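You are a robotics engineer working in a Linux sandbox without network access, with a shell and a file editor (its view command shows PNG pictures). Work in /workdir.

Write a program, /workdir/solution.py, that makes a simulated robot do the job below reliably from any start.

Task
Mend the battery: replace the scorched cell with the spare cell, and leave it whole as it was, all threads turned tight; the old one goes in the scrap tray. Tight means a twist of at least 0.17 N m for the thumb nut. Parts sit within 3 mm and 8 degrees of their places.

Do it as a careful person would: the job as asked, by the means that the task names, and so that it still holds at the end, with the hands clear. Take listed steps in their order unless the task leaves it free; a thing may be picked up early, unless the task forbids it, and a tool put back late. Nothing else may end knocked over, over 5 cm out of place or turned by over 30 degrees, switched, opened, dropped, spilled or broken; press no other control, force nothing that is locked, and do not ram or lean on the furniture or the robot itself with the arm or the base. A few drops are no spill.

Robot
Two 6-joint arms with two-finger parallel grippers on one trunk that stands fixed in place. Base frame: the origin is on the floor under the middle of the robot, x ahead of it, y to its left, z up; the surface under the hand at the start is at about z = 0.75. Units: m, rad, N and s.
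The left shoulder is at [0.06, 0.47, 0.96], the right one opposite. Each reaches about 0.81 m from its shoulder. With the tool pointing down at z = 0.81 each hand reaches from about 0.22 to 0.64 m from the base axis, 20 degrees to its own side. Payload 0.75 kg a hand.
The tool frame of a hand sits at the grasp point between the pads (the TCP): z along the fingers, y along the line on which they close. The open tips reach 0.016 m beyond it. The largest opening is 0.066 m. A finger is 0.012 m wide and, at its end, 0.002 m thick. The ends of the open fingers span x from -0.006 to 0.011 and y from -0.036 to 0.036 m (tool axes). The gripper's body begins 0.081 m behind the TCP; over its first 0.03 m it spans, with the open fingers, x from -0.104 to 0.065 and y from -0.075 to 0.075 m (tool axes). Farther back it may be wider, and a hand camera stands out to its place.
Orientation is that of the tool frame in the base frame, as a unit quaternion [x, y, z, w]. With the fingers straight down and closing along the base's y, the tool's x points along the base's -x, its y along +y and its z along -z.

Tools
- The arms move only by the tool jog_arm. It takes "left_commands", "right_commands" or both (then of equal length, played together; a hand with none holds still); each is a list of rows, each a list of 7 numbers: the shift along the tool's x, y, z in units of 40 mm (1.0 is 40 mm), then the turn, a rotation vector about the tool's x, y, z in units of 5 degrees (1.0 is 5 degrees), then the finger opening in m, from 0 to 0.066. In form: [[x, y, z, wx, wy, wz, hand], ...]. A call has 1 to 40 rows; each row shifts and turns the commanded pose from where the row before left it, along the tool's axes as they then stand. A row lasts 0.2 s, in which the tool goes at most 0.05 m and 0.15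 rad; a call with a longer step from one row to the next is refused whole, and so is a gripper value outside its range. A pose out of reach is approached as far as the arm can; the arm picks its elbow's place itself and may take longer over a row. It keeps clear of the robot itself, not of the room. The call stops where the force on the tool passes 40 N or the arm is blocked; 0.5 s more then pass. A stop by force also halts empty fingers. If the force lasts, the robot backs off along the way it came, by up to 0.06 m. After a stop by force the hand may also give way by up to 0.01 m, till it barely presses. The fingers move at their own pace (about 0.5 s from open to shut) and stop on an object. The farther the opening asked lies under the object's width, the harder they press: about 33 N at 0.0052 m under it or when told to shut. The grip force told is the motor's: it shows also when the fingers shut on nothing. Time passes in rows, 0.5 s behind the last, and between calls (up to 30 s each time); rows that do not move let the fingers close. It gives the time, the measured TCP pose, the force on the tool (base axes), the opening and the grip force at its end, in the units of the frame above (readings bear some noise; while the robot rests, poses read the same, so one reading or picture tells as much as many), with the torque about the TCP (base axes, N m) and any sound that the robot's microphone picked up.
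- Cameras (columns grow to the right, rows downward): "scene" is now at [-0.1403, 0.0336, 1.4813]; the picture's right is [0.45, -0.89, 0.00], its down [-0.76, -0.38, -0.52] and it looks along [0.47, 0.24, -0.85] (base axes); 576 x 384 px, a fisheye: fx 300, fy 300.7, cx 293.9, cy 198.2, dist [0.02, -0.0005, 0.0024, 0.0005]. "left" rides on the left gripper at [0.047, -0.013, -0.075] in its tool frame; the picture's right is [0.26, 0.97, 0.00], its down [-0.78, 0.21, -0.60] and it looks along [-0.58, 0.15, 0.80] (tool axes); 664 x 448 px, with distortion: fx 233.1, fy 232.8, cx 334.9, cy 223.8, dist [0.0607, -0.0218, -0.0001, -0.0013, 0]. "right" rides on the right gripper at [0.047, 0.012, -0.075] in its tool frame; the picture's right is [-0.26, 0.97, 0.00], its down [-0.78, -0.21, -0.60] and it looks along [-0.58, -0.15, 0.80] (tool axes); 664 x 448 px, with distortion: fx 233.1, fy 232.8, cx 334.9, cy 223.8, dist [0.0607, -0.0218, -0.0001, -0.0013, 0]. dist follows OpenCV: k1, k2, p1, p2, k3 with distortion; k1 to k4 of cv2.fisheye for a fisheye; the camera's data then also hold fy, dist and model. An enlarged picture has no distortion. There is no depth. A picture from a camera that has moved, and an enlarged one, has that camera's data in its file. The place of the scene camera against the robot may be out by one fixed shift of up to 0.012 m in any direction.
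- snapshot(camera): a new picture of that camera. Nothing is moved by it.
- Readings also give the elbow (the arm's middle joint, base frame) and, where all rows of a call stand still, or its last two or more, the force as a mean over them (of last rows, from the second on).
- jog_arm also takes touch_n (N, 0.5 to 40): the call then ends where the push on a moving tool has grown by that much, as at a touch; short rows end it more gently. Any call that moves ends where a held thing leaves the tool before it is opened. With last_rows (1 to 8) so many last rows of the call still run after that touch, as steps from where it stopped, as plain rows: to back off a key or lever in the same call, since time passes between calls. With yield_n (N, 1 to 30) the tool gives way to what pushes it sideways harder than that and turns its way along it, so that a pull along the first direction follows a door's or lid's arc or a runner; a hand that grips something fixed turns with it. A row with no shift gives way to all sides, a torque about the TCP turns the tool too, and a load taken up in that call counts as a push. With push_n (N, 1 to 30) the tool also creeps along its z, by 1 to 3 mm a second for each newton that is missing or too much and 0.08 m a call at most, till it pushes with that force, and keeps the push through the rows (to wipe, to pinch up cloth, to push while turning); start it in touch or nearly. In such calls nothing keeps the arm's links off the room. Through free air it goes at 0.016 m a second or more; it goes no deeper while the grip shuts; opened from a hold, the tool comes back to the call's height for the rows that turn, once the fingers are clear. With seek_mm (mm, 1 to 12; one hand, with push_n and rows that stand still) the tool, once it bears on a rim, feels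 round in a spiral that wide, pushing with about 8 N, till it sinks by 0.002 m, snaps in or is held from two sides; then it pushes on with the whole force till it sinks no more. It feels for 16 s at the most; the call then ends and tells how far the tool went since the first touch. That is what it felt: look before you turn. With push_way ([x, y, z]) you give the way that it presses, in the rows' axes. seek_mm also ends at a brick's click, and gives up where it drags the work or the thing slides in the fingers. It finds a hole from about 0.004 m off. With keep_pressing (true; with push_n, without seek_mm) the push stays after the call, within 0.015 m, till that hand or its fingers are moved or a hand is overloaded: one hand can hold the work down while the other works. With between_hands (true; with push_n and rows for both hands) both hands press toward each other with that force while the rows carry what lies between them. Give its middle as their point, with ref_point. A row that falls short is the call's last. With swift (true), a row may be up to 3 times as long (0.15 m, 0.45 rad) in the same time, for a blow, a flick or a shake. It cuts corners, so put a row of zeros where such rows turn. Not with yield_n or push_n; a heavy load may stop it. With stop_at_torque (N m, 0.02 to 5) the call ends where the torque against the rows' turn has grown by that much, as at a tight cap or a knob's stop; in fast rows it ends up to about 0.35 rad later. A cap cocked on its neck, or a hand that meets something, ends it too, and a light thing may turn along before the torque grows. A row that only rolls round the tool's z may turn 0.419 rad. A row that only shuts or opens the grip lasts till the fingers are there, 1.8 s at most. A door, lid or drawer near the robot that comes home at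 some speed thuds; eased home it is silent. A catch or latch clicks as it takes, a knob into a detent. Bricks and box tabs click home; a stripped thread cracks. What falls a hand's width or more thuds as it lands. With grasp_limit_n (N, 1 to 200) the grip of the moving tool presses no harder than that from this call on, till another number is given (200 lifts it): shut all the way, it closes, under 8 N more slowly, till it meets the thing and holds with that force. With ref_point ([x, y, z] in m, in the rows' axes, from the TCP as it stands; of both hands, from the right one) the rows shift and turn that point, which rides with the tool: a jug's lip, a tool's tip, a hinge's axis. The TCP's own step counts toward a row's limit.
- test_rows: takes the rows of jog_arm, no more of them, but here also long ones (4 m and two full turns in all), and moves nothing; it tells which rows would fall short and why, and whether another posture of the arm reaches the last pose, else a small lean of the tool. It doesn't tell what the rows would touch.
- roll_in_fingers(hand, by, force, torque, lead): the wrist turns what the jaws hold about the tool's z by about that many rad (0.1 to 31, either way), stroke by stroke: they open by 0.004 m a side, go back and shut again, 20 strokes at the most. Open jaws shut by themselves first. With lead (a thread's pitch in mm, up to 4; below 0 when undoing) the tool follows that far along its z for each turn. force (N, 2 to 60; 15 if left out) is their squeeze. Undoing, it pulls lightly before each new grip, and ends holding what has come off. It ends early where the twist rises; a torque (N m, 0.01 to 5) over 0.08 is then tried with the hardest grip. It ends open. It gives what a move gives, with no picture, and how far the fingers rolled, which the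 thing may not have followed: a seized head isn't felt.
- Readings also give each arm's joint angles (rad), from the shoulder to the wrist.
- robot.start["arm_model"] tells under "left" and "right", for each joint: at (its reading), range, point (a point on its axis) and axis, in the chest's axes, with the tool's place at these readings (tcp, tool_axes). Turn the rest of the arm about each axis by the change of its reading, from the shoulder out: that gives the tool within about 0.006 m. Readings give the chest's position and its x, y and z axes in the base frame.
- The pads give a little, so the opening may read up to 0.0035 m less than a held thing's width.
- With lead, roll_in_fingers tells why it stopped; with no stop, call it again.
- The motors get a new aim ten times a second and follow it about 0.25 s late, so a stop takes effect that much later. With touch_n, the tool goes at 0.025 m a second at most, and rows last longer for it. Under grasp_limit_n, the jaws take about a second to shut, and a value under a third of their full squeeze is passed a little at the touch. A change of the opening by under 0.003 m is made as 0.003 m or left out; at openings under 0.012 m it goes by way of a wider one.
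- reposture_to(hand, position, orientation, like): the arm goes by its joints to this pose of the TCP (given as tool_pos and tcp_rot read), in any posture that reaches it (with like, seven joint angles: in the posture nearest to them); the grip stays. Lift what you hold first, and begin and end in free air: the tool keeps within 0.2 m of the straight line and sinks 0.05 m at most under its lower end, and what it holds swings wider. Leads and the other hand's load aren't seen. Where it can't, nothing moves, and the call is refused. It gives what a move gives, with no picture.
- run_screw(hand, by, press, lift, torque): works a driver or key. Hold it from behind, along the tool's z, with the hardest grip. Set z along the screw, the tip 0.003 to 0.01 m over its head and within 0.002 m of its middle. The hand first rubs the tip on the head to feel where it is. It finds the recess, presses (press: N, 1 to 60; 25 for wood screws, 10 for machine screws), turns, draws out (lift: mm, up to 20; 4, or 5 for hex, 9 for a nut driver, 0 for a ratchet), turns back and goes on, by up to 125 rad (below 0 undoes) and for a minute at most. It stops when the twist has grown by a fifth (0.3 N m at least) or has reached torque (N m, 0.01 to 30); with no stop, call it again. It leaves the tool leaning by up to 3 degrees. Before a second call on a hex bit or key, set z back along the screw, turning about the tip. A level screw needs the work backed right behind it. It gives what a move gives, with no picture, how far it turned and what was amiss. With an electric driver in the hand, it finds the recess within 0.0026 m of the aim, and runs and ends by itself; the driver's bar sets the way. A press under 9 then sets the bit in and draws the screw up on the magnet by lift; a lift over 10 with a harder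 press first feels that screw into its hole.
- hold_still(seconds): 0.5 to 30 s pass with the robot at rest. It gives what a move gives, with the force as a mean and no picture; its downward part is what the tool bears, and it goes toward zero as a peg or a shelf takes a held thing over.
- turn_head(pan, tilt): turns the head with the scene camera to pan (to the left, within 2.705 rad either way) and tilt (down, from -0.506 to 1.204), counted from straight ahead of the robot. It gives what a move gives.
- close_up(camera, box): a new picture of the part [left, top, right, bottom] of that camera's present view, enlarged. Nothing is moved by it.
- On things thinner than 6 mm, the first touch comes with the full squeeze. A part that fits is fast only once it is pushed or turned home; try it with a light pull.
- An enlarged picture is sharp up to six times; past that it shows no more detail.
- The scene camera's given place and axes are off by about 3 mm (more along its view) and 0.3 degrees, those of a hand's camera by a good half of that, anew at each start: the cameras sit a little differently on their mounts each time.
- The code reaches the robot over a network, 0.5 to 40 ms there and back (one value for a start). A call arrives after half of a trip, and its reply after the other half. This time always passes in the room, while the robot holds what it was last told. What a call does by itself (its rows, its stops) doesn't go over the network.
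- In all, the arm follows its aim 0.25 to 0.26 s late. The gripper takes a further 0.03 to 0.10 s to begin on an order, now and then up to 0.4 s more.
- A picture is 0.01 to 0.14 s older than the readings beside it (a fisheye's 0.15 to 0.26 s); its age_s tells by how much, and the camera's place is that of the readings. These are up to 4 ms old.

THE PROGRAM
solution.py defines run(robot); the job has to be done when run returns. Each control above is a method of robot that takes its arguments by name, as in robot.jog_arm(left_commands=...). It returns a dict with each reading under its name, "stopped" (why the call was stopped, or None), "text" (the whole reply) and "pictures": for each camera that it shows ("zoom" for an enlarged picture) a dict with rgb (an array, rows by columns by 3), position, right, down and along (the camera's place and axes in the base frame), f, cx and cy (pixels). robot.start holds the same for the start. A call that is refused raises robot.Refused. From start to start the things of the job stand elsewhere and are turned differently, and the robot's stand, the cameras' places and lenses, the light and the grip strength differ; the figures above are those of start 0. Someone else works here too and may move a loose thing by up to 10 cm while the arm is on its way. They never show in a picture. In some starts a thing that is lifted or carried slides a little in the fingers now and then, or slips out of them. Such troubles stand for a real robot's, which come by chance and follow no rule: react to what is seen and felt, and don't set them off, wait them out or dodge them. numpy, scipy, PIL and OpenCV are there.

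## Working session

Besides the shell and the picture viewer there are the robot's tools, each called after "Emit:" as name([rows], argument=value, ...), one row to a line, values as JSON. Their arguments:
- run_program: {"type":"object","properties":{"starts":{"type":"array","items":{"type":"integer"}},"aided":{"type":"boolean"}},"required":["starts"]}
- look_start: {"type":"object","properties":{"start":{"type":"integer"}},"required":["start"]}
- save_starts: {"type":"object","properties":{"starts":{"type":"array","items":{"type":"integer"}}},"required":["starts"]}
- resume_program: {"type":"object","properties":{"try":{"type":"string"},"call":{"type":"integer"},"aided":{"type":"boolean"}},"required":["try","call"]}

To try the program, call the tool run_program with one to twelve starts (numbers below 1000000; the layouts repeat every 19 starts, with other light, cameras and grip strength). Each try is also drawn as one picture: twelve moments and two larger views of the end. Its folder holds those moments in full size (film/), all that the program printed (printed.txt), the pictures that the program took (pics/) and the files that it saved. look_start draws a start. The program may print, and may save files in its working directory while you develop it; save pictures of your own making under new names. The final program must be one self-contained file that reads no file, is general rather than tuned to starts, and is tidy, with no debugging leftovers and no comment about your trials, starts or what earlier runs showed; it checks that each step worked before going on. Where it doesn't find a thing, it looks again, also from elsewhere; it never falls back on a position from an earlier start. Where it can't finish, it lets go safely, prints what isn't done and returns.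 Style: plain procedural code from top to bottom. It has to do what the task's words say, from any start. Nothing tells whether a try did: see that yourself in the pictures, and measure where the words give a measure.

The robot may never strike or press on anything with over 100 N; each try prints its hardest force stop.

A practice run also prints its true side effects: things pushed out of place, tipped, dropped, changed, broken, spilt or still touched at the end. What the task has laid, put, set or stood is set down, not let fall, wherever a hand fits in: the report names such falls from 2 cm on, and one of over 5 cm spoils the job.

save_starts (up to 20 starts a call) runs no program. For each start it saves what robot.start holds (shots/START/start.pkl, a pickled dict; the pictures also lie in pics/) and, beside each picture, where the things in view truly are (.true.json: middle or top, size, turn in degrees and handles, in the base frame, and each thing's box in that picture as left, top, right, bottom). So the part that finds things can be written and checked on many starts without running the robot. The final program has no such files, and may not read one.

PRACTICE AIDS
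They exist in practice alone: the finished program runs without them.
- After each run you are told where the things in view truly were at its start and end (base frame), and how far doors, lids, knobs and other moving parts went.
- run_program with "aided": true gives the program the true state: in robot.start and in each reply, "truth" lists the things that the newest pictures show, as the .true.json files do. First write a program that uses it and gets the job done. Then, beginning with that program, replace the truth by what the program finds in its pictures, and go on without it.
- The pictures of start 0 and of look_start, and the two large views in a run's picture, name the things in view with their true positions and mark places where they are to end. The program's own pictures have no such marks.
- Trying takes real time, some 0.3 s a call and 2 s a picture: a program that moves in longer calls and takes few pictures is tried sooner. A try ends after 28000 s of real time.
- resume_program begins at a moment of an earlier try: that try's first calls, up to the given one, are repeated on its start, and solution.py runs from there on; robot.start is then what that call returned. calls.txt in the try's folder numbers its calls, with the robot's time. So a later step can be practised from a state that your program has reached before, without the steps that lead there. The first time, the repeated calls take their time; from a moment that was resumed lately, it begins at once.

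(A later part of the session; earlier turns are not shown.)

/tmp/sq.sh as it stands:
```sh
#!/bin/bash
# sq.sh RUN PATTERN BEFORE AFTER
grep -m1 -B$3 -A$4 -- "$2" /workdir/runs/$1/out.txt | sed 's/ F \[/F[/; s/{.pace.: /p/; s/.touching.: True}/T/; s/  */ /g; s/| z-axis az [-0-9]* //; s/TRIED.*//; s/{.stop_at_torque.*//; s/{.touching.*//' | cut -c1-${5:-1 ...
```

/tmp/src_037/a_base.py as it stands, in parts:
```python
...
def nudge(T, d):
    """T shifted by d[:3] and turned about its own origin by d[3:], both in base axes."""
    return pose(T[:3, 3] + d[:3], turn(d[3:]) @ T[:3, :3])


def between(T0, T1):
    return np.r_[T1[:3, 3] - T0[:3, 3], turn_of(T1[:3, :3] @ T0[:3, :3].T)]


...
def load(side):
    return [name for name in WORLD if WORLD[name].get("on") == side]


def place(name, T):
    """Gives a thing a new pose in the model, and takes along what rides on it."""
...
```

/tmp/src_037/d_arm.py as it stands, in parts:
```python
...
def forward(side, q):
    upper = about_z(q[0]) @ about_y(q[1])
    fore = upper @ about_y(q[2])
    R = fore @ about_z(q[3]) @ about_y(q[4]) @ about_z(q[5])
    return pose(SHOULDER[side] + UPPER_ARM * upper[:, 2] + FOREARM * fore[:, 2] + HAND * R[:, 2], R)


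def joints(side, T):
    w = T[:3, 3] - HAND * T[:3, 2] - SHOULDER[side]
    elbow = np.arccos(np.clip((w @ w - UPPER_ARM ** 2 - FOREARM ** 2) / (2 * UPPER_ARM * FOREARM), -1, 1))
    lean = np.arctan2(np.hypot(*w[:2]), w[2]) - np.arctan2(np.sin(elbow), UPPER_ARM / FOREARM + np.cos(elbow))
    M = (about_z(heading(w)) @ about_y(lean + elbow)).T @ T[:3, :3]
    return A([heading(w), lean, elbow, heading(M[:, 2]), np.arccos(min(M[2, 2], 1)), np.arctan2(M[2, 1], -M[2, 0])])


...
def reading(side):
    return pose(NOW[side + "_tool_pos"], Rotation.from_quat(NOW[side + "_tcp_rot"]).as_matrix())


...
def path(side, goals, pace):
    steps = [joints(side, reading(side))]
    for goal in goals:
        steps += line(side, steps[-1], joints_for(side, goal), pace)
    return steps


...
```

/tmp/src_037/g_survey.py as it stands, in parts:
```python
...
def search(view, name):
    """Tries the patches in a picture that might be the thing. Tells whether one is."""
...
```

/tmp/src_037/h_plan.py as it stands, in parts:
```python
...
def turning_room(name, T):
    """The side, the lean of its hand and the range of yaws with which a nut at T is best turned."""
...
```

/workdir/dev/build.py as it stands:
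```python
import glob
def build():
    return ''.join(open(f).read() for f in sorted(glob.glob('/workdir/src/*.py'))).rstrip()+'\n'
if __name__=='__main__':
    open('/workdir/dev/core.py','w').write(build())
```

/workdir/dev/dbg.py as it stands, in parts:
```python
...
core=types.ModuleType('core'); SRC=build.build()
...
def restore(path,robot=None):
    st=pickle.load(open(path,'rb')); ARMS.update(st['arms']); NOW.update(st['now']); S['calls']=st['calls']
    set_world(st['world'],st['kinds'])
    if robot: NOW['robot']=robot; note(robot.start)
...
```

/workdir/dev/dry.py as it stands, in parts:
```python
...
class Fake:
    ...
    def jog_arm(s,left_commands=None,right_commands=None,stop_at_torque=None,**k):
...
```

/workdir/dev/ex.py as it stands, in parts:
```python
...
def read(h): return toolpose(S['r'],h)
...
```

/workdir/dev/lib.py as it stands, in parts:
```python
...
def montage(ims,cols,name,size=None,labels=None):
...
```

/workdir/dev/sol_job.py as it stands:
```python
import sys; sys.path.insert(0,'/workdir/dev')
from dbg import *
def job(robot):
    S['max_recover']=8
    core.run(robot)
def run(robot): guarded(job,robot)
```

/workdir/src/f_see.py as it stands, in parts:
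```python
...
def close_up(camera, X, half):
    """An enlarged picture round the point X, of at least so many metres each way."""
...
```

```bash
cd /workdir && /tmp/sq.sh 037_start238 Trouble 12 1; echo; /tmp/sq.sh 037_start230 Trouble 16 0 ; echo;  /tmp/sq.sh 037_start264 Trouble 16 0
```

```text
 699 913.0 move right 21 miss [-0.8 0.7 0.3 -0.1 -0.2 -0.3]F[-12.6 -12. -0.9] Tz -0.01 gap 40.5 
 699 913.0 sweep -20 -22 -> 122 miss [-0.8 0.7 0.3 -0.1 -0.2 -0.3]F[-12.6 -12. -0.9] Tz -0.01 gap 40.5 h 5.1 pack (440.9 -107.2 756.0 pol 0.0, x az 4.5) 
 701 913.0 look#167 right d [-1.1 2. -1. 0.4 0.6 -0.2] Nred[-0.1 0.1 -0.6 -0. -0.1 0. ] tray[-0.3 1. 0. 0. 0. 0.1] | mat 161/167 holder 15/16 cover 69/70 Nred 174/182 tra
 702 914.4 move right 1 miss [ 0.1 -0.3 -0.1 -0.2 0. 0.1]F[-0.7 -0.7 -3. ] Tz 0.02 gap 40.5 p0.01}
 704 916.3 grip right 0F[-4.7 -2.9 -0.3] Tz 0.01 gap 23.8
 705 927.4 move right 21 miss [-3.3 2.3 -0.8 0.1 0.3 0.8]F[-10.7 -14.2 0.5] Tz -0.13 gap 23.8 
 705 927.4 sweep -20 122 -> -22 miss [-1.8 2.7 -2.3 0.1 0.3 0.8]F[-10.7 -14.2 0.5] Tz -0.13 gap 23.8 h 4.5 pack (441.0 -106.9 756.0 pol 0.0, x az 4.6) 
 706 928.4 grip right 0.04F[ -9. -14.8 -1. ] Tz 0.03 gap 39.8
 707 936.3 move right 21 miss [ 0.8 1. 0.6 0.1 -0. 0. ]F[-13.7 -12.2 -1. ] Tz 0.04 gap 39.8 
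 707 936.3 sweep -20 -22 -> 122 miss [ 0.8 1. 0.6 0.1 -0. 0. ]F[-13.7 -12.2 -1. ] Tz 0.04 gap 39.8 h 4.1 pack (441.0 -106.9 756.0 pol 0.0, x az 4.6) 
 709 936.3 look#168 right d [-0.4 0.1 -0.2 -0.1 -0. 0.1] holder[ 0.1 1.1 0. 0. 0. -0.1] tray[-0.5 -1.7 -0. -0. -0. 0.2] | mat 144/158 holder 16/16 cover 61/62 Nred 168/17
 711 938.7 grip right 0F[3. 2.2 1.3] Tz -0.02 gap 0.0
 711 938.7 PRINT Trouble: the right hand did not get hold of the nut on the red post.
 711 938.7 RECOVER

 509 681.5 move right 5 miss [ 1.3 -1.1 0.3 -0. -0.1 -0.2]F[1.4 0.9 3.4] Tz -0.07 gap 23.8 
 510 681.5 look#123 right d [-0.3 -0.3 -0.5 0.9 0.6 0.5] Nblack[-0.1 0.1 0.2 -1.2 0. -0.1] | mat 213/214 holder 111/113 board 116/124 cover 79/83 Nblack 53/56
 512 681.5 look#124 right d [-0.3 -0.2 -0.6 0. 0. -0. ] Nblack[ 0.4 0.3 -0.7 -0.8 0.4 -0.2] | mat 213/214 holder 117/120 board 116/124 cover 86/91 Nblack 106/111
 513 683.9 move right 1 miss [-0.1 0.3 1. -0.2 0.3 -0.2]F[1.8 1. 2.8] Tz 0.02 gap 23.8 p0.01}
 515 683.9 look#125 right d [ 0.3 0.3 0.5 -0. -0.1 0.1] Nblack[-0.1 0.1 0. -0.6 -0.4 -0.1] | mat 200/201 holder 112/115 board 115/123 cover 74/80 Nblack 109/117
 516 685.7 move right 1 miss [ 0.3 0.7 2.5 0.1 -0.1 -0.1]F[11.5 8.4 -0.8] Tz -0.02 gap 23.8 p0.004, T
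 517 686.8 move right 1 miss [-0.2 0.1 1.4 0.1 -0.2 0. ]F[3.3 2.2 9.3] Tz 0.02 gap 23.5 p0.004, T
 520 687.7 look#126 right d [ 0.1 -0.1 0.2 -0.1 -0. -0. ] Nblack[-0.8 0.2 -0. -0.5 -0.4 -0. ] | mat 202/206 holder 114/118 board 115/124 cover 72/76 Nblack 108/113
 520 687.7 TIGHTEN right nut on the black post
 520 687.7 ROOM nut on the black post right [ 0. -38.6 201.4]
 520 687.7 COMES_OFF right nut on the black post
 521 690.3 move right 1 miss [ 1.5 1.1 2.5 0.2 -0.1 0.2]F[ 2.3 1.2 -3.9] Tz -0.03 gap 23.5 p0.004, T
 522 690.3 guess#127 holder True (445.8 -64.8 755.7 pol 0.1, x az 0.6) holder 110/113 first 0/0 second 0/0 fourth 0/0 board 115/123 cover 75/80 spare 0/0 
 522 690.3 LIFT nut on the black post
 523 692.7 move right 1 miss [ 0.3 0.3 0.3 -0. 0.1 -0.3]F[-1.2 -0.3 -4.9] Tz 0.01 gap 23.5 p0.008, T
 525 692.7 look#128 right d [-0.7 -0.1 -0.2 0.3 0. -0.4] Nblack[-0.9 1.1 0.4 0.3 0.4 -0.3] | mat 312/338 holder 110/110 board 97/121 cover 112/118 Nblack 113/114 tray 9/9
 525 692.7 PRINT Trouble: the nut on the black post has swung in the fingers.

 636 812.6 move right 1 miss [-1.4 1.3 1.6 0.1 0. 0.4]F[10.8 8.2 -1. ] Tz -0.06 gap 24.3 p0.01}
 637 813.5 move right 1 miss [-0.4 0.9 0.9 0.1 -0.1 0.1]F[5.3 4.6 1.7] Tz 0.01 gap 24.3 p0.01}
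 638 814.4 move right 1 miss [-1.3 0.5 0.5 -0.1 0.3 0.1]F[-7.4 -4.7 -2.4] Tz 0.02 gap 24.3 p0.01}
 639 815.3 move right 1 miss [-0. 0.8 0.6 0.2 -0.3 0.3]F[11.9 9.6 -1.2] Tz -0.02 gap 24.3 p0.01}
 641 815.3 look#148 right d [-1.8 0.3 0.1 0.2 -0.6 -0.1] holder[-1.6 0.4 0. 0. 0. -0. ] Nred[-0. 0.2 -0. -0.6 -0.2 0.4] tray[ 0.4 1. 0. 0. -0. 0. ] | mat 69/88 holder 10/
 642 816.8 move right 1 miss [-0.6 0.1 0. 0.1 0.2 -0.3]F[-3.8 -4.3 3.1] Tz 0.06 gap 24.3 p0.004, T
 643 817.7 move right 1 miss [-0.5 0.1 2. 0.1 0.2 -0.3]F[-3.9 -4.5 4.5] Tz 0.10 gap 24.3 p0.004, T
 646 818.7 look#149 right d [-0.3 1.4 -0.3 -0.2 -0. -0.1] holder[-0.6 0.5 0. 0. 0. -0.3] Nred[ 0.1 -0.2 -0. 0.6 -0.8 -0.6] tray[-0.2 -1.3 -0. -0. -0. 0.4] | mat 31/38 hol
 646 818.7 TIGHTEN right nut on the red post
 646 818.7 ROOM nut on the red post right [-30. -7.7 94.3]
 646 818.7 COMES_OFF right nut on the red post
 647 820.5 move right 1 miss [-1.3 0.9 -2.6 -0. 0.3 0.2]F[-1.3 -0.1 -5.3] Tz -0.00 gap 24.3 p0.004, T
 648 820.5 guess#150 holder True (492.5 -107.3 756.6 pol 0.5, x az 2.8) holder 10/10 first 0/0 second 0/0 fourth 0/0 board 0/0 cover 31/33 Nblack 0/0 spare 0/0 
 648 820.5 LIFT nut on the red post
 649 822.7 move right 1 miss [ 0.6 -0.4 -1.7 -0.3 0.2 -0.2]F[-1. -0.8 -5.7] Tz 0.03 gap 24.3 p0.008, T
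 651 822.7 look#151 right d [ 1.8 -2.3 0.2 0.2 0.6 0.3] holder[ 1.2 -1.5 0. 0. 0. 0.7] Nred[-0.5 1.3 0.3 0.7 -1.1 -0.9] tray[-0.2 1.1 0. 0. -0. -0.3] | mat 279/282 holder
 651 822.7 PRINT Trouble: the nut on the red post has swung in the fingers.
```

```bash
cd /workdir && python - <<'E'
import glob,re
for r in sorted(glob.glob('runs/028_*')+glob.glob('runs/03[5-7]_*')):
    L=open(r+'/out.txt').read().split('\n')
    for k,l in enumerate(L):
        if 'torque grew' in l and ' move ' in L[k+1]:
            M=[]
            for m in L[k+1:k+16]:
                if 'grip' in m: break
                g=re.search(r'move (\w+) (\d+) miss \[([^\]]*)\] F \[([^\]]*)\]',m)
                if g: M.append(g.group(3).split()[:3]); side=g.group(1)
            sw=re.search(r'sweep (\S+) (\S+) -> (\S+)',L[k+4]) if len(M)>1 else None
            print(r[5:],side,re.search(r'row \d+',l).group(0),sw.groups()[:2] if sw else '',*[','.join(m) for m in M[:3]+M[-1:]],sep='  ')
E
```

```text
028_start29  right  row 29  ('-20', '13')  -1.1,-0.1,2.6  -0.6,0.7,3.  0.2,0.6,3.1  2.6,-0.1,3.
028_start36  right  row 17  ('-30', '51')  0.5,-2.5,1.9  -0.6,1.4,2.1  -0.6,1.4,2.2  -0.7,1.3,2.1
028_start40  left  row 16  ('-20', '-37')  -2.5,-0.6,1.1  4.5,-0.8,1.8  4.7,-1.5,1.5  4.7,-2.,1.8
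028_start43  left  row 25  ('-15', '-70')  0.2,0.4,-0.9  2.9,-0.2,1.2  3.8,0.1,-0.4  3.8,0.1,-0.4
028_start48  right  row 27  ('-25', '22')  -1.2,-0.9,-0.8  -0.2,1.5,-0.3  0.2,1.9,-0.6  1.2,1.7,-0.3
028_start56  right  row 17  ('-20', '56')  -2.1,-1.2,0.6  -2.5,1.1,1.  -2.3,1.2,1.1  -1.5,1.,1.7
028_start74  right  row 8  ('-35', '68')  1.8,-2.8,1.4  9.4,0.4,3.2  11.5,1.3,1.6  6.9,1.1,4.6
035_start211  left  row 8  ('-20', '-14')  -0.2,-2.,2.5  5.6,-1.6,2.7  8.3,-2.3,3.1  9.9,-3.2,2.9
035_start214  left  row 28  ('-20', '-77')  -0.1,-0.5,1.3  0.9,-0.6,1.8  1.1,-0.6,1.8  1.3,-0.3,1.6
035_start219  right  row 28  ('-20', '21')  -3.,-0.8,0.6  -3.1,0.4,1.2  -2.8,0.6,1.  -2.4,0.9,1.
035_start219  right  row 2  ('-20', '120')  -0.6,-2.6,3.3  -2.5,-0.5,3.2  -2.4,-0.8,3.2  -2.4,-0.7,3.1
036_start226  right  row 4  ('-30', '78')  0.5,-4.1,1.1  -2.3,0.,1.2  -2.4,0.3,1.3  -1.8,2.9,1.4
036_start227  right  row 32  ('-25', '2')  -1.4,0.3,0.2  0.,1.8,1.  0.5,2.6,0.5  0.6,2.5,0.5
036_start227  right  row 3  ('-25', '112')  1.5,-1.3,3.9  -1.9,1.9,4.  -1.6,1.9,3.8  -1.5,1.9,3.7
037_start230  left  row 34  ('-20', '-99')  -1.1,1.2,2.2  -0.7,1.1,2.5  -1.4,1.4,2.8  -0.7,1.6,2.7
037_start230  left  row 2  ('-20', '21')  -5.5,-2.3,3.  -2.3,0.3,3.3  -1.3,0.4,3.1  -0.5,0.6,3.2
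037_start233  left  row 26  ('-20', '-71')  -1.5,0.6,0.2  -1.6,1.3,1.3  -2.2,2.1,1.4  0.3,4.8,0.9
037_start233  left  row 3  ('-20', '13')  -4.1,-1.1,2.4  -1.,0.7,2.8  -0.2,1.,2.6  0.6,0.8,2.6
037_start238  right  row 34  ('-25', '1')  -1.,0.4,2.5  -0.1,1.4,2.9  0.1,1.5,2.9  2.1,0.4,2.6
037_start238  right  row 3  ('-25', '114')  1.3,-4.9,6.5  -1.7,0.3,6.6  -2.6,2.2,6.3  -2.6,2.2,6.3
037_start245  right  row 9  ('-35', '71')  -0.4,-5.6,1.2  4.3,0.7,2.6  4.9,1.4,1.3  5.2,0.5,1.6
037_start246  right  row 25  ('-25', '31')  -1.6,-1.4,1.1  -1.6,1.3,1.4  -1.4,1.5,1.6  0.8,2.2,1.8
037_start264  right  row 25  ('-30', '15')  0.1,-0.8,3.3  -0.2,0.2,3.6  -0.2,0.2,3.6  0.1,-0.2,3.7
037_start264  right  row 2  ('-30', '99')  0.2,-3.6,6.4  -2.,1.1,6.9  -0.9,2.5,7.  -0.9,2.5,7.
```

```bash
cd /workdir && python - <<'E'
import glob,re,numpy as np
np.set_printoptions(precision=1,suppress=True,linewidth=200)
rows={}
for r in sorted(glob.glob('runs/028_*')+glob.glob('runs/03[5-7]_*')):
    L=open(r+'/out.txt').read().split('\n'); stop=None
    for k,l in enumerate(L):
        if 'torque grew' in l: stop=k
        if 'RELEASE' in l and 'nut' in l:
            g=re.search(r'move (\w+) (\d+) miss \[([^\]]*)\]',L[k+2]); m=np.array(g.group(3).split()[:3],float)
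            sw=re.search(r'sweep (\S+)',L[k-1])
            key='aside' if not sw else 'tilt' if sw.group(1) not in('0','-0') else 'upright'
            rows.setdefault(key,[]).append(m)
            if key=='tilt': print(r[5:],m,end='; ')
print()
for k,v in rows.items(): v=np.array(v); print(k,len(v),v.mean(0),v.std(0),np.abs(v).max(0))
E
grep -m2 -h "torque grew" runs/037_start245/out.txt
```

```text
028_start29 [ 2.  -1.5 -3.9]; 028_start36 [-0.2  0.4  1.9]; 028_start40 [ 2.9 -2.2 -5.9]; 028_start43 [ 3.2 -2.5 -3.1]; 028_start48 [-1.   5.   0.6]; 028_start56 [0.2 2.2 8.9]; 028_start74 [6.2 3.2 1.5]; 035_start211 [ 2.9 -8.  -0.1]; 035_start214 [-0.5 -0.6  3.6]; 035_start219 [-1.1 -0.5 -1.4]; 036_start226 [-3.1  3.7  6.2]; 036_start227 [ 0.1 -1.3 -5.7]; 037_start230 [-0.6 -0.3  1.9]; 037_start233 [0.3 1.1 2.5]; 037_start238 [ 0.1  1.  -7.3]; 037_start245 [ 4.3 -1.6 -1.9]; 037_start246 [-2.1  0.8 -1.6]; 037_start264 [-0.1 -1.1 -1.5]; 
aside 103 [-0.4 -0.4 -0.9] [0.8 0.9 1.1] [2.5 2.2 4.3]
upright 70 [-0.3 -0.5  1.8] [1.7 1.4 2.9] [ 5.1  4.7 12.3]
tilt 18 [ 0.8 -0.1 -0.3] [2.3 2.8 4.1] [6.2 8.  8.9]
 622  782.6     STOPPED jog_arm stopped in row 24 (right hand): the torque grew by the amount asked; the commanded pose is now the measured one
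 813 1152.9       STOPPED jog_arm stopped in row 9 (right hand): the torque grew by the amount asked; the commanded pose is now the measured one
```

```bash
cd /workdir && export OMP_NUM_THREADS=1 && cat > dev/t29.py <<'E'
import sys,re,glob; sys.path.insert(0,'/workdir/dev')
from dbg import *
P=[];O=[]
for r in sorted(glob.glob('runs/028_*')+glob.glob('runs/03[5-7]_*')):
    L=open(r+'/out.txt').read().split('\n')
    ks=[k for k,l in enumerate(L) if 'RELEASE' in l and 'black post' in l and 'sweep 0' in L[k-1]]
    if not ks: continue
    k=ks[0]; g=re.search(r'move (\w+) (\d+) miss \[([^\]]*)\]',L[k+2]); side=g.group(1); m=np.array(g.group(3).split()[:3],float)
    n=[int(x) for l in L[:k] for x in re.findall(r'look#(\d+)',l)][-1]
    d=pickle.load(open(r+'/ov/%03d.pkl'%n,'rb')); NOW.update(d['now']); ARMS.update(pickle.load(open(r+'/cp_put_on_Nblack.pkl','rb'))['arms'])
    q=joints(side,reading(side)); dq=np.clip(0,core.lag(side,q,1),core.lag(side,q,-1))
    p=between(forward(side,q),forward(side,q-dq))[:3]/MM; P.append(p); O.append(m)
P=A(P);O=A(O); print(len(P),'obs',O.mean(0),O.std(0),'pred',P.mean(0),P.std(0),'res',(O-P).mean(0),(O-P).std(0))
print(ARMS['right']['bias']/DEG); i=np.argsort(-np.abs(O[:,2]))[:6]; print(np.c_[O[i],P[i]])
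E
python dev/t29.py
```

```text
44 obs [-0.9 -0.8  1.2] [1.4 1.5 3.4] pred [-0.1 -0.1 -0.1] [0.7 0.8 0.7] res [-0.8 -0.7  1.3] [1.  1.  3.4]
[ 0.1 -0.2  0.2 -0.1 -0.  -0.2]
[[ 0.4  4.7 12.3  0.3  2.5  1.6]
 [-2.   3.8 11.5 -1.2  1.4  0.2]
 [ 0.5 -1.6  6.9  0.5 -0.6 -0. ]
 [-1.8 -0.1 -6.   0.1  0.9  0. ]
 [-5.  -3.9  5.9 -3.4 -3.1 -2.5]
 [ 0.8 -1.5  4.8  0.  -1.1  0.1]]
```

```bash
cd /workdir && export OMP_NUM_THREADS=1 && cat > dev/t30.py <<'E'
import sys,re,glob; sys.path.insert(0,'/workdir/dev')
from dbg import *
import dbg
dbg.log=lambda *a:None
name='nut on the red post'
for run in sys.argv[1:]:
  for tilts,low in ((35,34),(45,34),(45,28)):
    core.NUT_TILTS=np.r_[0,-np.arange(15,tilts+1,5)]*DEG; core.LOWEST[2]=low*DEG; out=[]
    for dx in (0,10,20,30):
        restore('runs/%s/cp_found.pkl'%run); NOW['setbacks']=0; ARMS.update(pickle.load(open('runs/%s/cp_take_off_Nblack.pkl'%run,'rb'))['arms'])
        place('holder',nudge(at('holder'),A([dx*.7,dx*.7,0,0,0,0])*MM))
        try: r=core.turning_room(name,at(name)); out.append('%s %.0f %.0f'%(r[0][0],r[1]/DEG,(r[3]-r[2])/DEG))
        except Mishap: out.append('none')
    print(run,tilts,low,out)
E
python dev/t30.py 037_start245 037_start264 036_start226 028_start74; grep -h "ROOM.*red" runs/037_start245/out.txt | awk '{$1="";$2="";print}' | uniq | head; rm -f out.txt
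```

```text
037_start245 35 34 ['r -35 108', 'r -35 96', 'r -35 84', 'r -35 72']
037_start245 45 34 ['r -40 120', 'r -40 108', 'r -45 108', 'r -45 96']
037_start245 45 28 ['r -35 120', 'r -40 120', 'r -40 108', 'r -45 108']
037_start264 35 34 ['r -35 108', 'r -35 96', 'r -35 84', 'r -35 72']
037_start264 45 34 ['r -35 108', 'r -40 108', 'r -40 96', 'r -45 96']
037_start264 45 28 ['r -35 120', 'r -35 108', 'r -40 108', 'r -40 96']
036_start226 35 34 ['r -35 108', 'r -35 96', 'r -35 84', 'r -35 72']
036_start226 45 34 ['r -40 120', 'r -40 108', 'r -45 108', 'r -45 96']
036_start226 45 28 ['r -35 120', 'r -35 108', 'r -40 108', 'r -45 108']
028_start74 35 34 ['r -35 108', 'r -35 96', 'r -35 84', 'r -35 72']
028_start74 45 34 ['r -40 120', 'r -40 108', 'r -45 108', 'r -45 96']
028_start74 45 28 ['r -35 120', 'r -35 108', 'r -40 108', 'r -45 108']
  ROOM nut on the red post right [-30. -8.3 99.7]
  ROOM nut on the red post right [-30. -7.9 100.1]
  ROOM nut on the red post right [-35. -13.9 106.1]
```

```bash
cd /workdir && sed -n 707,714p runs/037_start238/calls.txt; head -2 runs/037_start238/calls.txt; cat > solution.py <<'E'
import numpy as np, cv2
def run(robot):
    s=robot.start
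    print({k:np.round(v,4).tolist() for k,v in s.items() if k.startswith('right_')}, s['text'][:300])
    robot.snapshot(camera='right')
    robot.close_up(camera='right',box=[230,120,430,255])
    r=robot.jog_arm(right_commands=[[0,0,0,0,0,0,0.04]]*3); print(r['right_finger_gap'],r['right_tool_pos'])
    robot.snapshot(camera='right')
    robot.close_up(camera='right',box=[230,120,430,255])
    r=robot.jog_arm(right_commands=[[0,0,0,0,0,0,0.0]]); print(r['right_finger_gap'],r['right_tool_pos'])
    robot.snapshot(camera='right')
    robot.close_up(camera='right',box=[230,120,430,255])
E
python - <<'E'
import pickle,numpy as np
d=pickle.load(open('/workdir/runs/037_start238/ov/168.pkl','rb')); print({k:np.round(v,4).tolist() for k,v in d['now'].items() if k.startswith('right_')})
E
```

```text
707 936.3 s jog_arm
708 936.3 s snapshot
709 936.6 s close_up
710 937.7 s jog_arm
711 938.7 s jog_arm
712 939.6 s jog_arm
713 944.9 s jog_arm
714 944.9 s snapshot
1 2.6 s jog_arm
2 6.1 s jog_arm
{'right_tool_pos': [0.4393, -0.0248, 0.8623], 'right_tcp_rot': [0.864, -0.483, -0.127, -0.06], 'right_contact_force': [-13.7, -12.2, -1.0], 'right_wrist_torque': [0.1, -0.2, -0.11], 'right_finger_gap': 0.0398, 'right_grip_force': 0.1, 'right_joint angles': [0.771, 0.929, 0.0, 0.768, 0.281, 1.407, -1.393], 'right_elbow': [0.258, -0.2779, 1.0922], 'right_mean force': [-9.3, -14.5, -0.57]}
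```

Emit:
resume_program(try="037_start238", call=711)

```text
start 238: the program ran to its end; ended at 941 s after 8 calls; force stops 0; side effects: none; picture: runs/038_start238/film.png
truly, at the start (base frame, m): lithium cell middle [0.45, -0.053, 0.798], turned -90.0 degrees; lithium cell middle [0.45, -0.091, 0.798], turned -90.0 degrees; spare cell middle [0.464, 0.154, 0.759], turned 180.0 degrees; lithium cell middle [0.45, -0.167, 0.798], turned -90.0 degrees; contact board middle [0.45, -0.11, 0.842], turned -90.0 degrees; pack cover middle [0.45, -0.11, 0.837], turned -90.0 degrees; thumb nut middle [0.45, -0.022, 0.848], turned -90.0 degrees; thumb nut middle [0.45, -0.198, 0.848], turned -90.0 degrees; scorched cell middle [0.45, -0.129, 0.798], turned -90.0 degrees; scrap top [0.403, 0.262, 0.754], turned -96.0 degrees; scrap tray middle [0.403, 0.262, 0.764], turned -96.0 degrees; repair board middle [0.43, -0.08, 0.76], turned -90.0 degrees; battery pack holder middle [0.45, -0.11, 0.801], turned -90.0 degrees; barrel power plug middle [0.62, 0.047, 0.761], turned -124.0 degrees; motor power cord middle [0.613, 0.242, 0.758]; barrel power jack middle [0.646, 0.029, 0.76], turned -124.0 degrees
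truly, at the end (base frame, m): lithium cell middle [0.442, -0.09, 0.798], turned -86.0 degrees; spare cell middle [0.445, -0.128, 0.798], turned -79.0 degrees; lithium cell middle [0.447, -0.166, 0.798], turned -86.0 degrees; contact board middle [0.443, -0.108, 0.842], turned -86.0 degrees; pack cover middle [0.443, -0.109, 0.837], turned -86.0 degrees; thumb nut middle [0.436, -0.021, 0.851], turned -115.0 degrees; thumb nut middle [0.449, -0.197, 0.848], turned -176.0 degrees; scorched cell middle [0.407, 0.26, 0.763], turned 174.0 degrees; scrap top [0.403, 0.262, 0.754], turned -96.0 degrees; battery pack holder middle [0.443, -0.109, 0.801], turned -86.0 degrees; repair board middle [0.433, -0.078, 0.76], turned -90.0 degrees; barrel power plug middle [0.62, 0.047, 0.761], turned -124.0 degrees; barrel power jack middle [0.646, 0.029, 0.76], turned -124.0 degrees; red spare wire middle [0.68, 0.034, 0.759]; orange extension wire middle [0.684, 0.033, 0.76]; brown extension wire middle [0.685, 0.031, 0.76]
{'right_tool_pos': [0.4412, -0.023, 0.8705], 'right_tcp_rot': [0.865, -0.482, -0.126, -0.064], 'right_contact_force': [0.9, 2.3, 1.2], 'right_mean force': [-1.86, -1.68, 0.49], 'right_wrist_torque': [-0.12, 0.21, 0.07], 'right_finger_gap': 0.0, 'right_grip_force': 26.0, 'right_joint angles': [0.771, 0.932, 0.0, 0.735, 0.281, 1.429, -1.388], 'right_elbow': [0.258, -0.277, 1.091]} time: 938.7
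left_tool_pos: [0.2598, 0.3234, 1.0874]
left_tcp_rot: [0.334, 0.943, -0.002, 0.015]
left_contact_force: [0.3, -0.4, -0.1]
left_mean force: [0.16, -0.18, -0.13]
left_wrist_torque: [-0.03, -0.01, -0.01]
left_finger_gap: 0.033
left_grip_force: 0.0
left_joint angles: [0.637, -0.382, 0.0, 1.8
0.0401 [0.4413, -0.0231, 0.8705]
0.0 [0.4417, -0.0229, 0.871]
```

Emit:
resume_program(try="037_start238", call=710)

```text
start 238: the program ran to its end; ended at 940 s after 8 calls; force stops 0; side effects: none; picture: runs/039_start238/film.png
truly, at the start (base frame, m): lithium cell middle [0.45, -0.053, 0.798], turned -90.0 degrees; lithium cell middle [0.45, -0.091, 0.798], turned -90.0 degrees; spare cell middle [0.464, 0.154, 0.759], turned 180.0 degrees; lithium cell middle [0.45, -0.167, 0.798], turned -90.0 degrees; contact board middle [0.45, -0.11, 0.842], turned -90.0 degrees; pack cover middle [0.45, -0.11, 0.837], turned -90.0 degrees; thumb nut middle [0.45, -0.022, 0.848], turned -90.0 degrees; thumb nut middle [0.45, -0.198, 0.848], turned -90.0 degrees; scorched cell middle [0.45, -0.129, 0.798], turned -90.0 degrees; scrap top [0.403, 0.262, 0.754], turned -96.0 degrees; scrap tray middle [0.403, 0.262, 0.764], turned -96.0 degrees; repair board middle [0.43, -0.08, 0.76], turned -90.0 degrees; battery pack holder middle [0.45, -0.11, 0.801], turned -90.0 degrees; barrel power plug middle [0.62, 0.047, 0.761], turned -124.0 degrees; motor power cord middle [0.613, 0.242, 0.758]; barrel power jack middle [0.646, 0.029, 0.76], turned -124.0 degrees
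truly, at the end (base frame, m): lithium cell middle [0.442, -0.09, 0.798], turned -86.0 degrees; spare cell middle [0.445, -0.128, 0.798], turned -79.0 degrees; lithium cell middle [0.447, -0.166, 0.798], turned -86.0 degrees; contact board middle [0.443, -0.108, 0.842], turned -86.0 degrees; pack cover middle [0.443, -0.109, 0.837], turned -86.0 degrees; thumb nut middle [0.436, -0.021, 0.851], turned -115.0 degrees; thumb nut middle [0.449, -0.197, 0.848], turned -176.0 degrees; scorched cell middle [0.407, 0.26, 0.763], turned 174.0 degrees; scrap top [0.403, 0.262, 0.754], turned -96.0 degrees; battery pack holder middle [0.443, -0.109, 0.801], turned -86.0 degrees; repair board middle [0.433, -0.078, 0.76], turned -90.0 degrees; barrel power plug middle [0.62, 0.047, 0.761], turned -124.0 degrees; barrel power jack middle [0.646, 0.029, 0.76], turned -124.0 degrees; red spare wire middle [0.68, 0.034, 0.759]; orange extension wire middle [0.684, 0.033, 0.76]; brown extension wire middle [0.685, 0.031, 0.76]
{'right_tool_pos': [0.4412, -0.0228, 0.8709], 'right_tcp_rot': [0.866, -0.48, -0.126, -0.064], 'right_contact_force': [-10.6, -10.8, -1.3], 'right_wrist_torque': [0.08, -0.21, -0.05], 'right_finger_gap': 0.0398, 'right_grip_force': 0.0, 'right_joint angles': [0.771, 0.932, 0.0, 0.735, 0.283, 1.429, -1.393], 'right_elbow': [0.2581, -0.277, 1.091]} time: 937.7
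left_tool_pos: [0.2598, 0.3234, 1.0874]
left_tcp_rot: [0.334, 0.943, -0.002, 0.015]
left_contact_force: [0.3, -0.4, -0.1]
left_wrist_torque: [0.02, -0.02, -0.02]
left_finger_gap: 0.033
left_grip_force: 0.1
left_joint angles: [0.637, -0.382, 0.0, 1.866, -0.003, 1.63, -0.045]
left_elbow: [
0.0398 [0.4414, -0.0227, 0.871]
0.0 [0.4415, -0.0229, 0.8709]
```

```bash
cd /workdir && cp dev/sol_job.py solution.py; ls runs/039_start238/pics; python - <<'E'
import sys,glob,cv2; sys.path.insert(0,'dev'); import lib
F=sorted(glob.glob('runs/039_start238/pics/*zoom.png'))+sorted(glob.glob('runs/038_start238/pics/*zoom.png'))
lib.montage([cv2.imread(f)[...,::-1] for f in F],3,'/workdir/pics/m.png',size=(440,297),labels=[f[5:8]+f[-13:] for f in F])
E
```

```text
761_right.json
761_right.png
762_zoom.json
762_zoom.png
764_right.json
764_right.png
765_zoom.json
765_zoom.png
767_right.json
767_right.png
768_zoom.json
768_zoom.png
```

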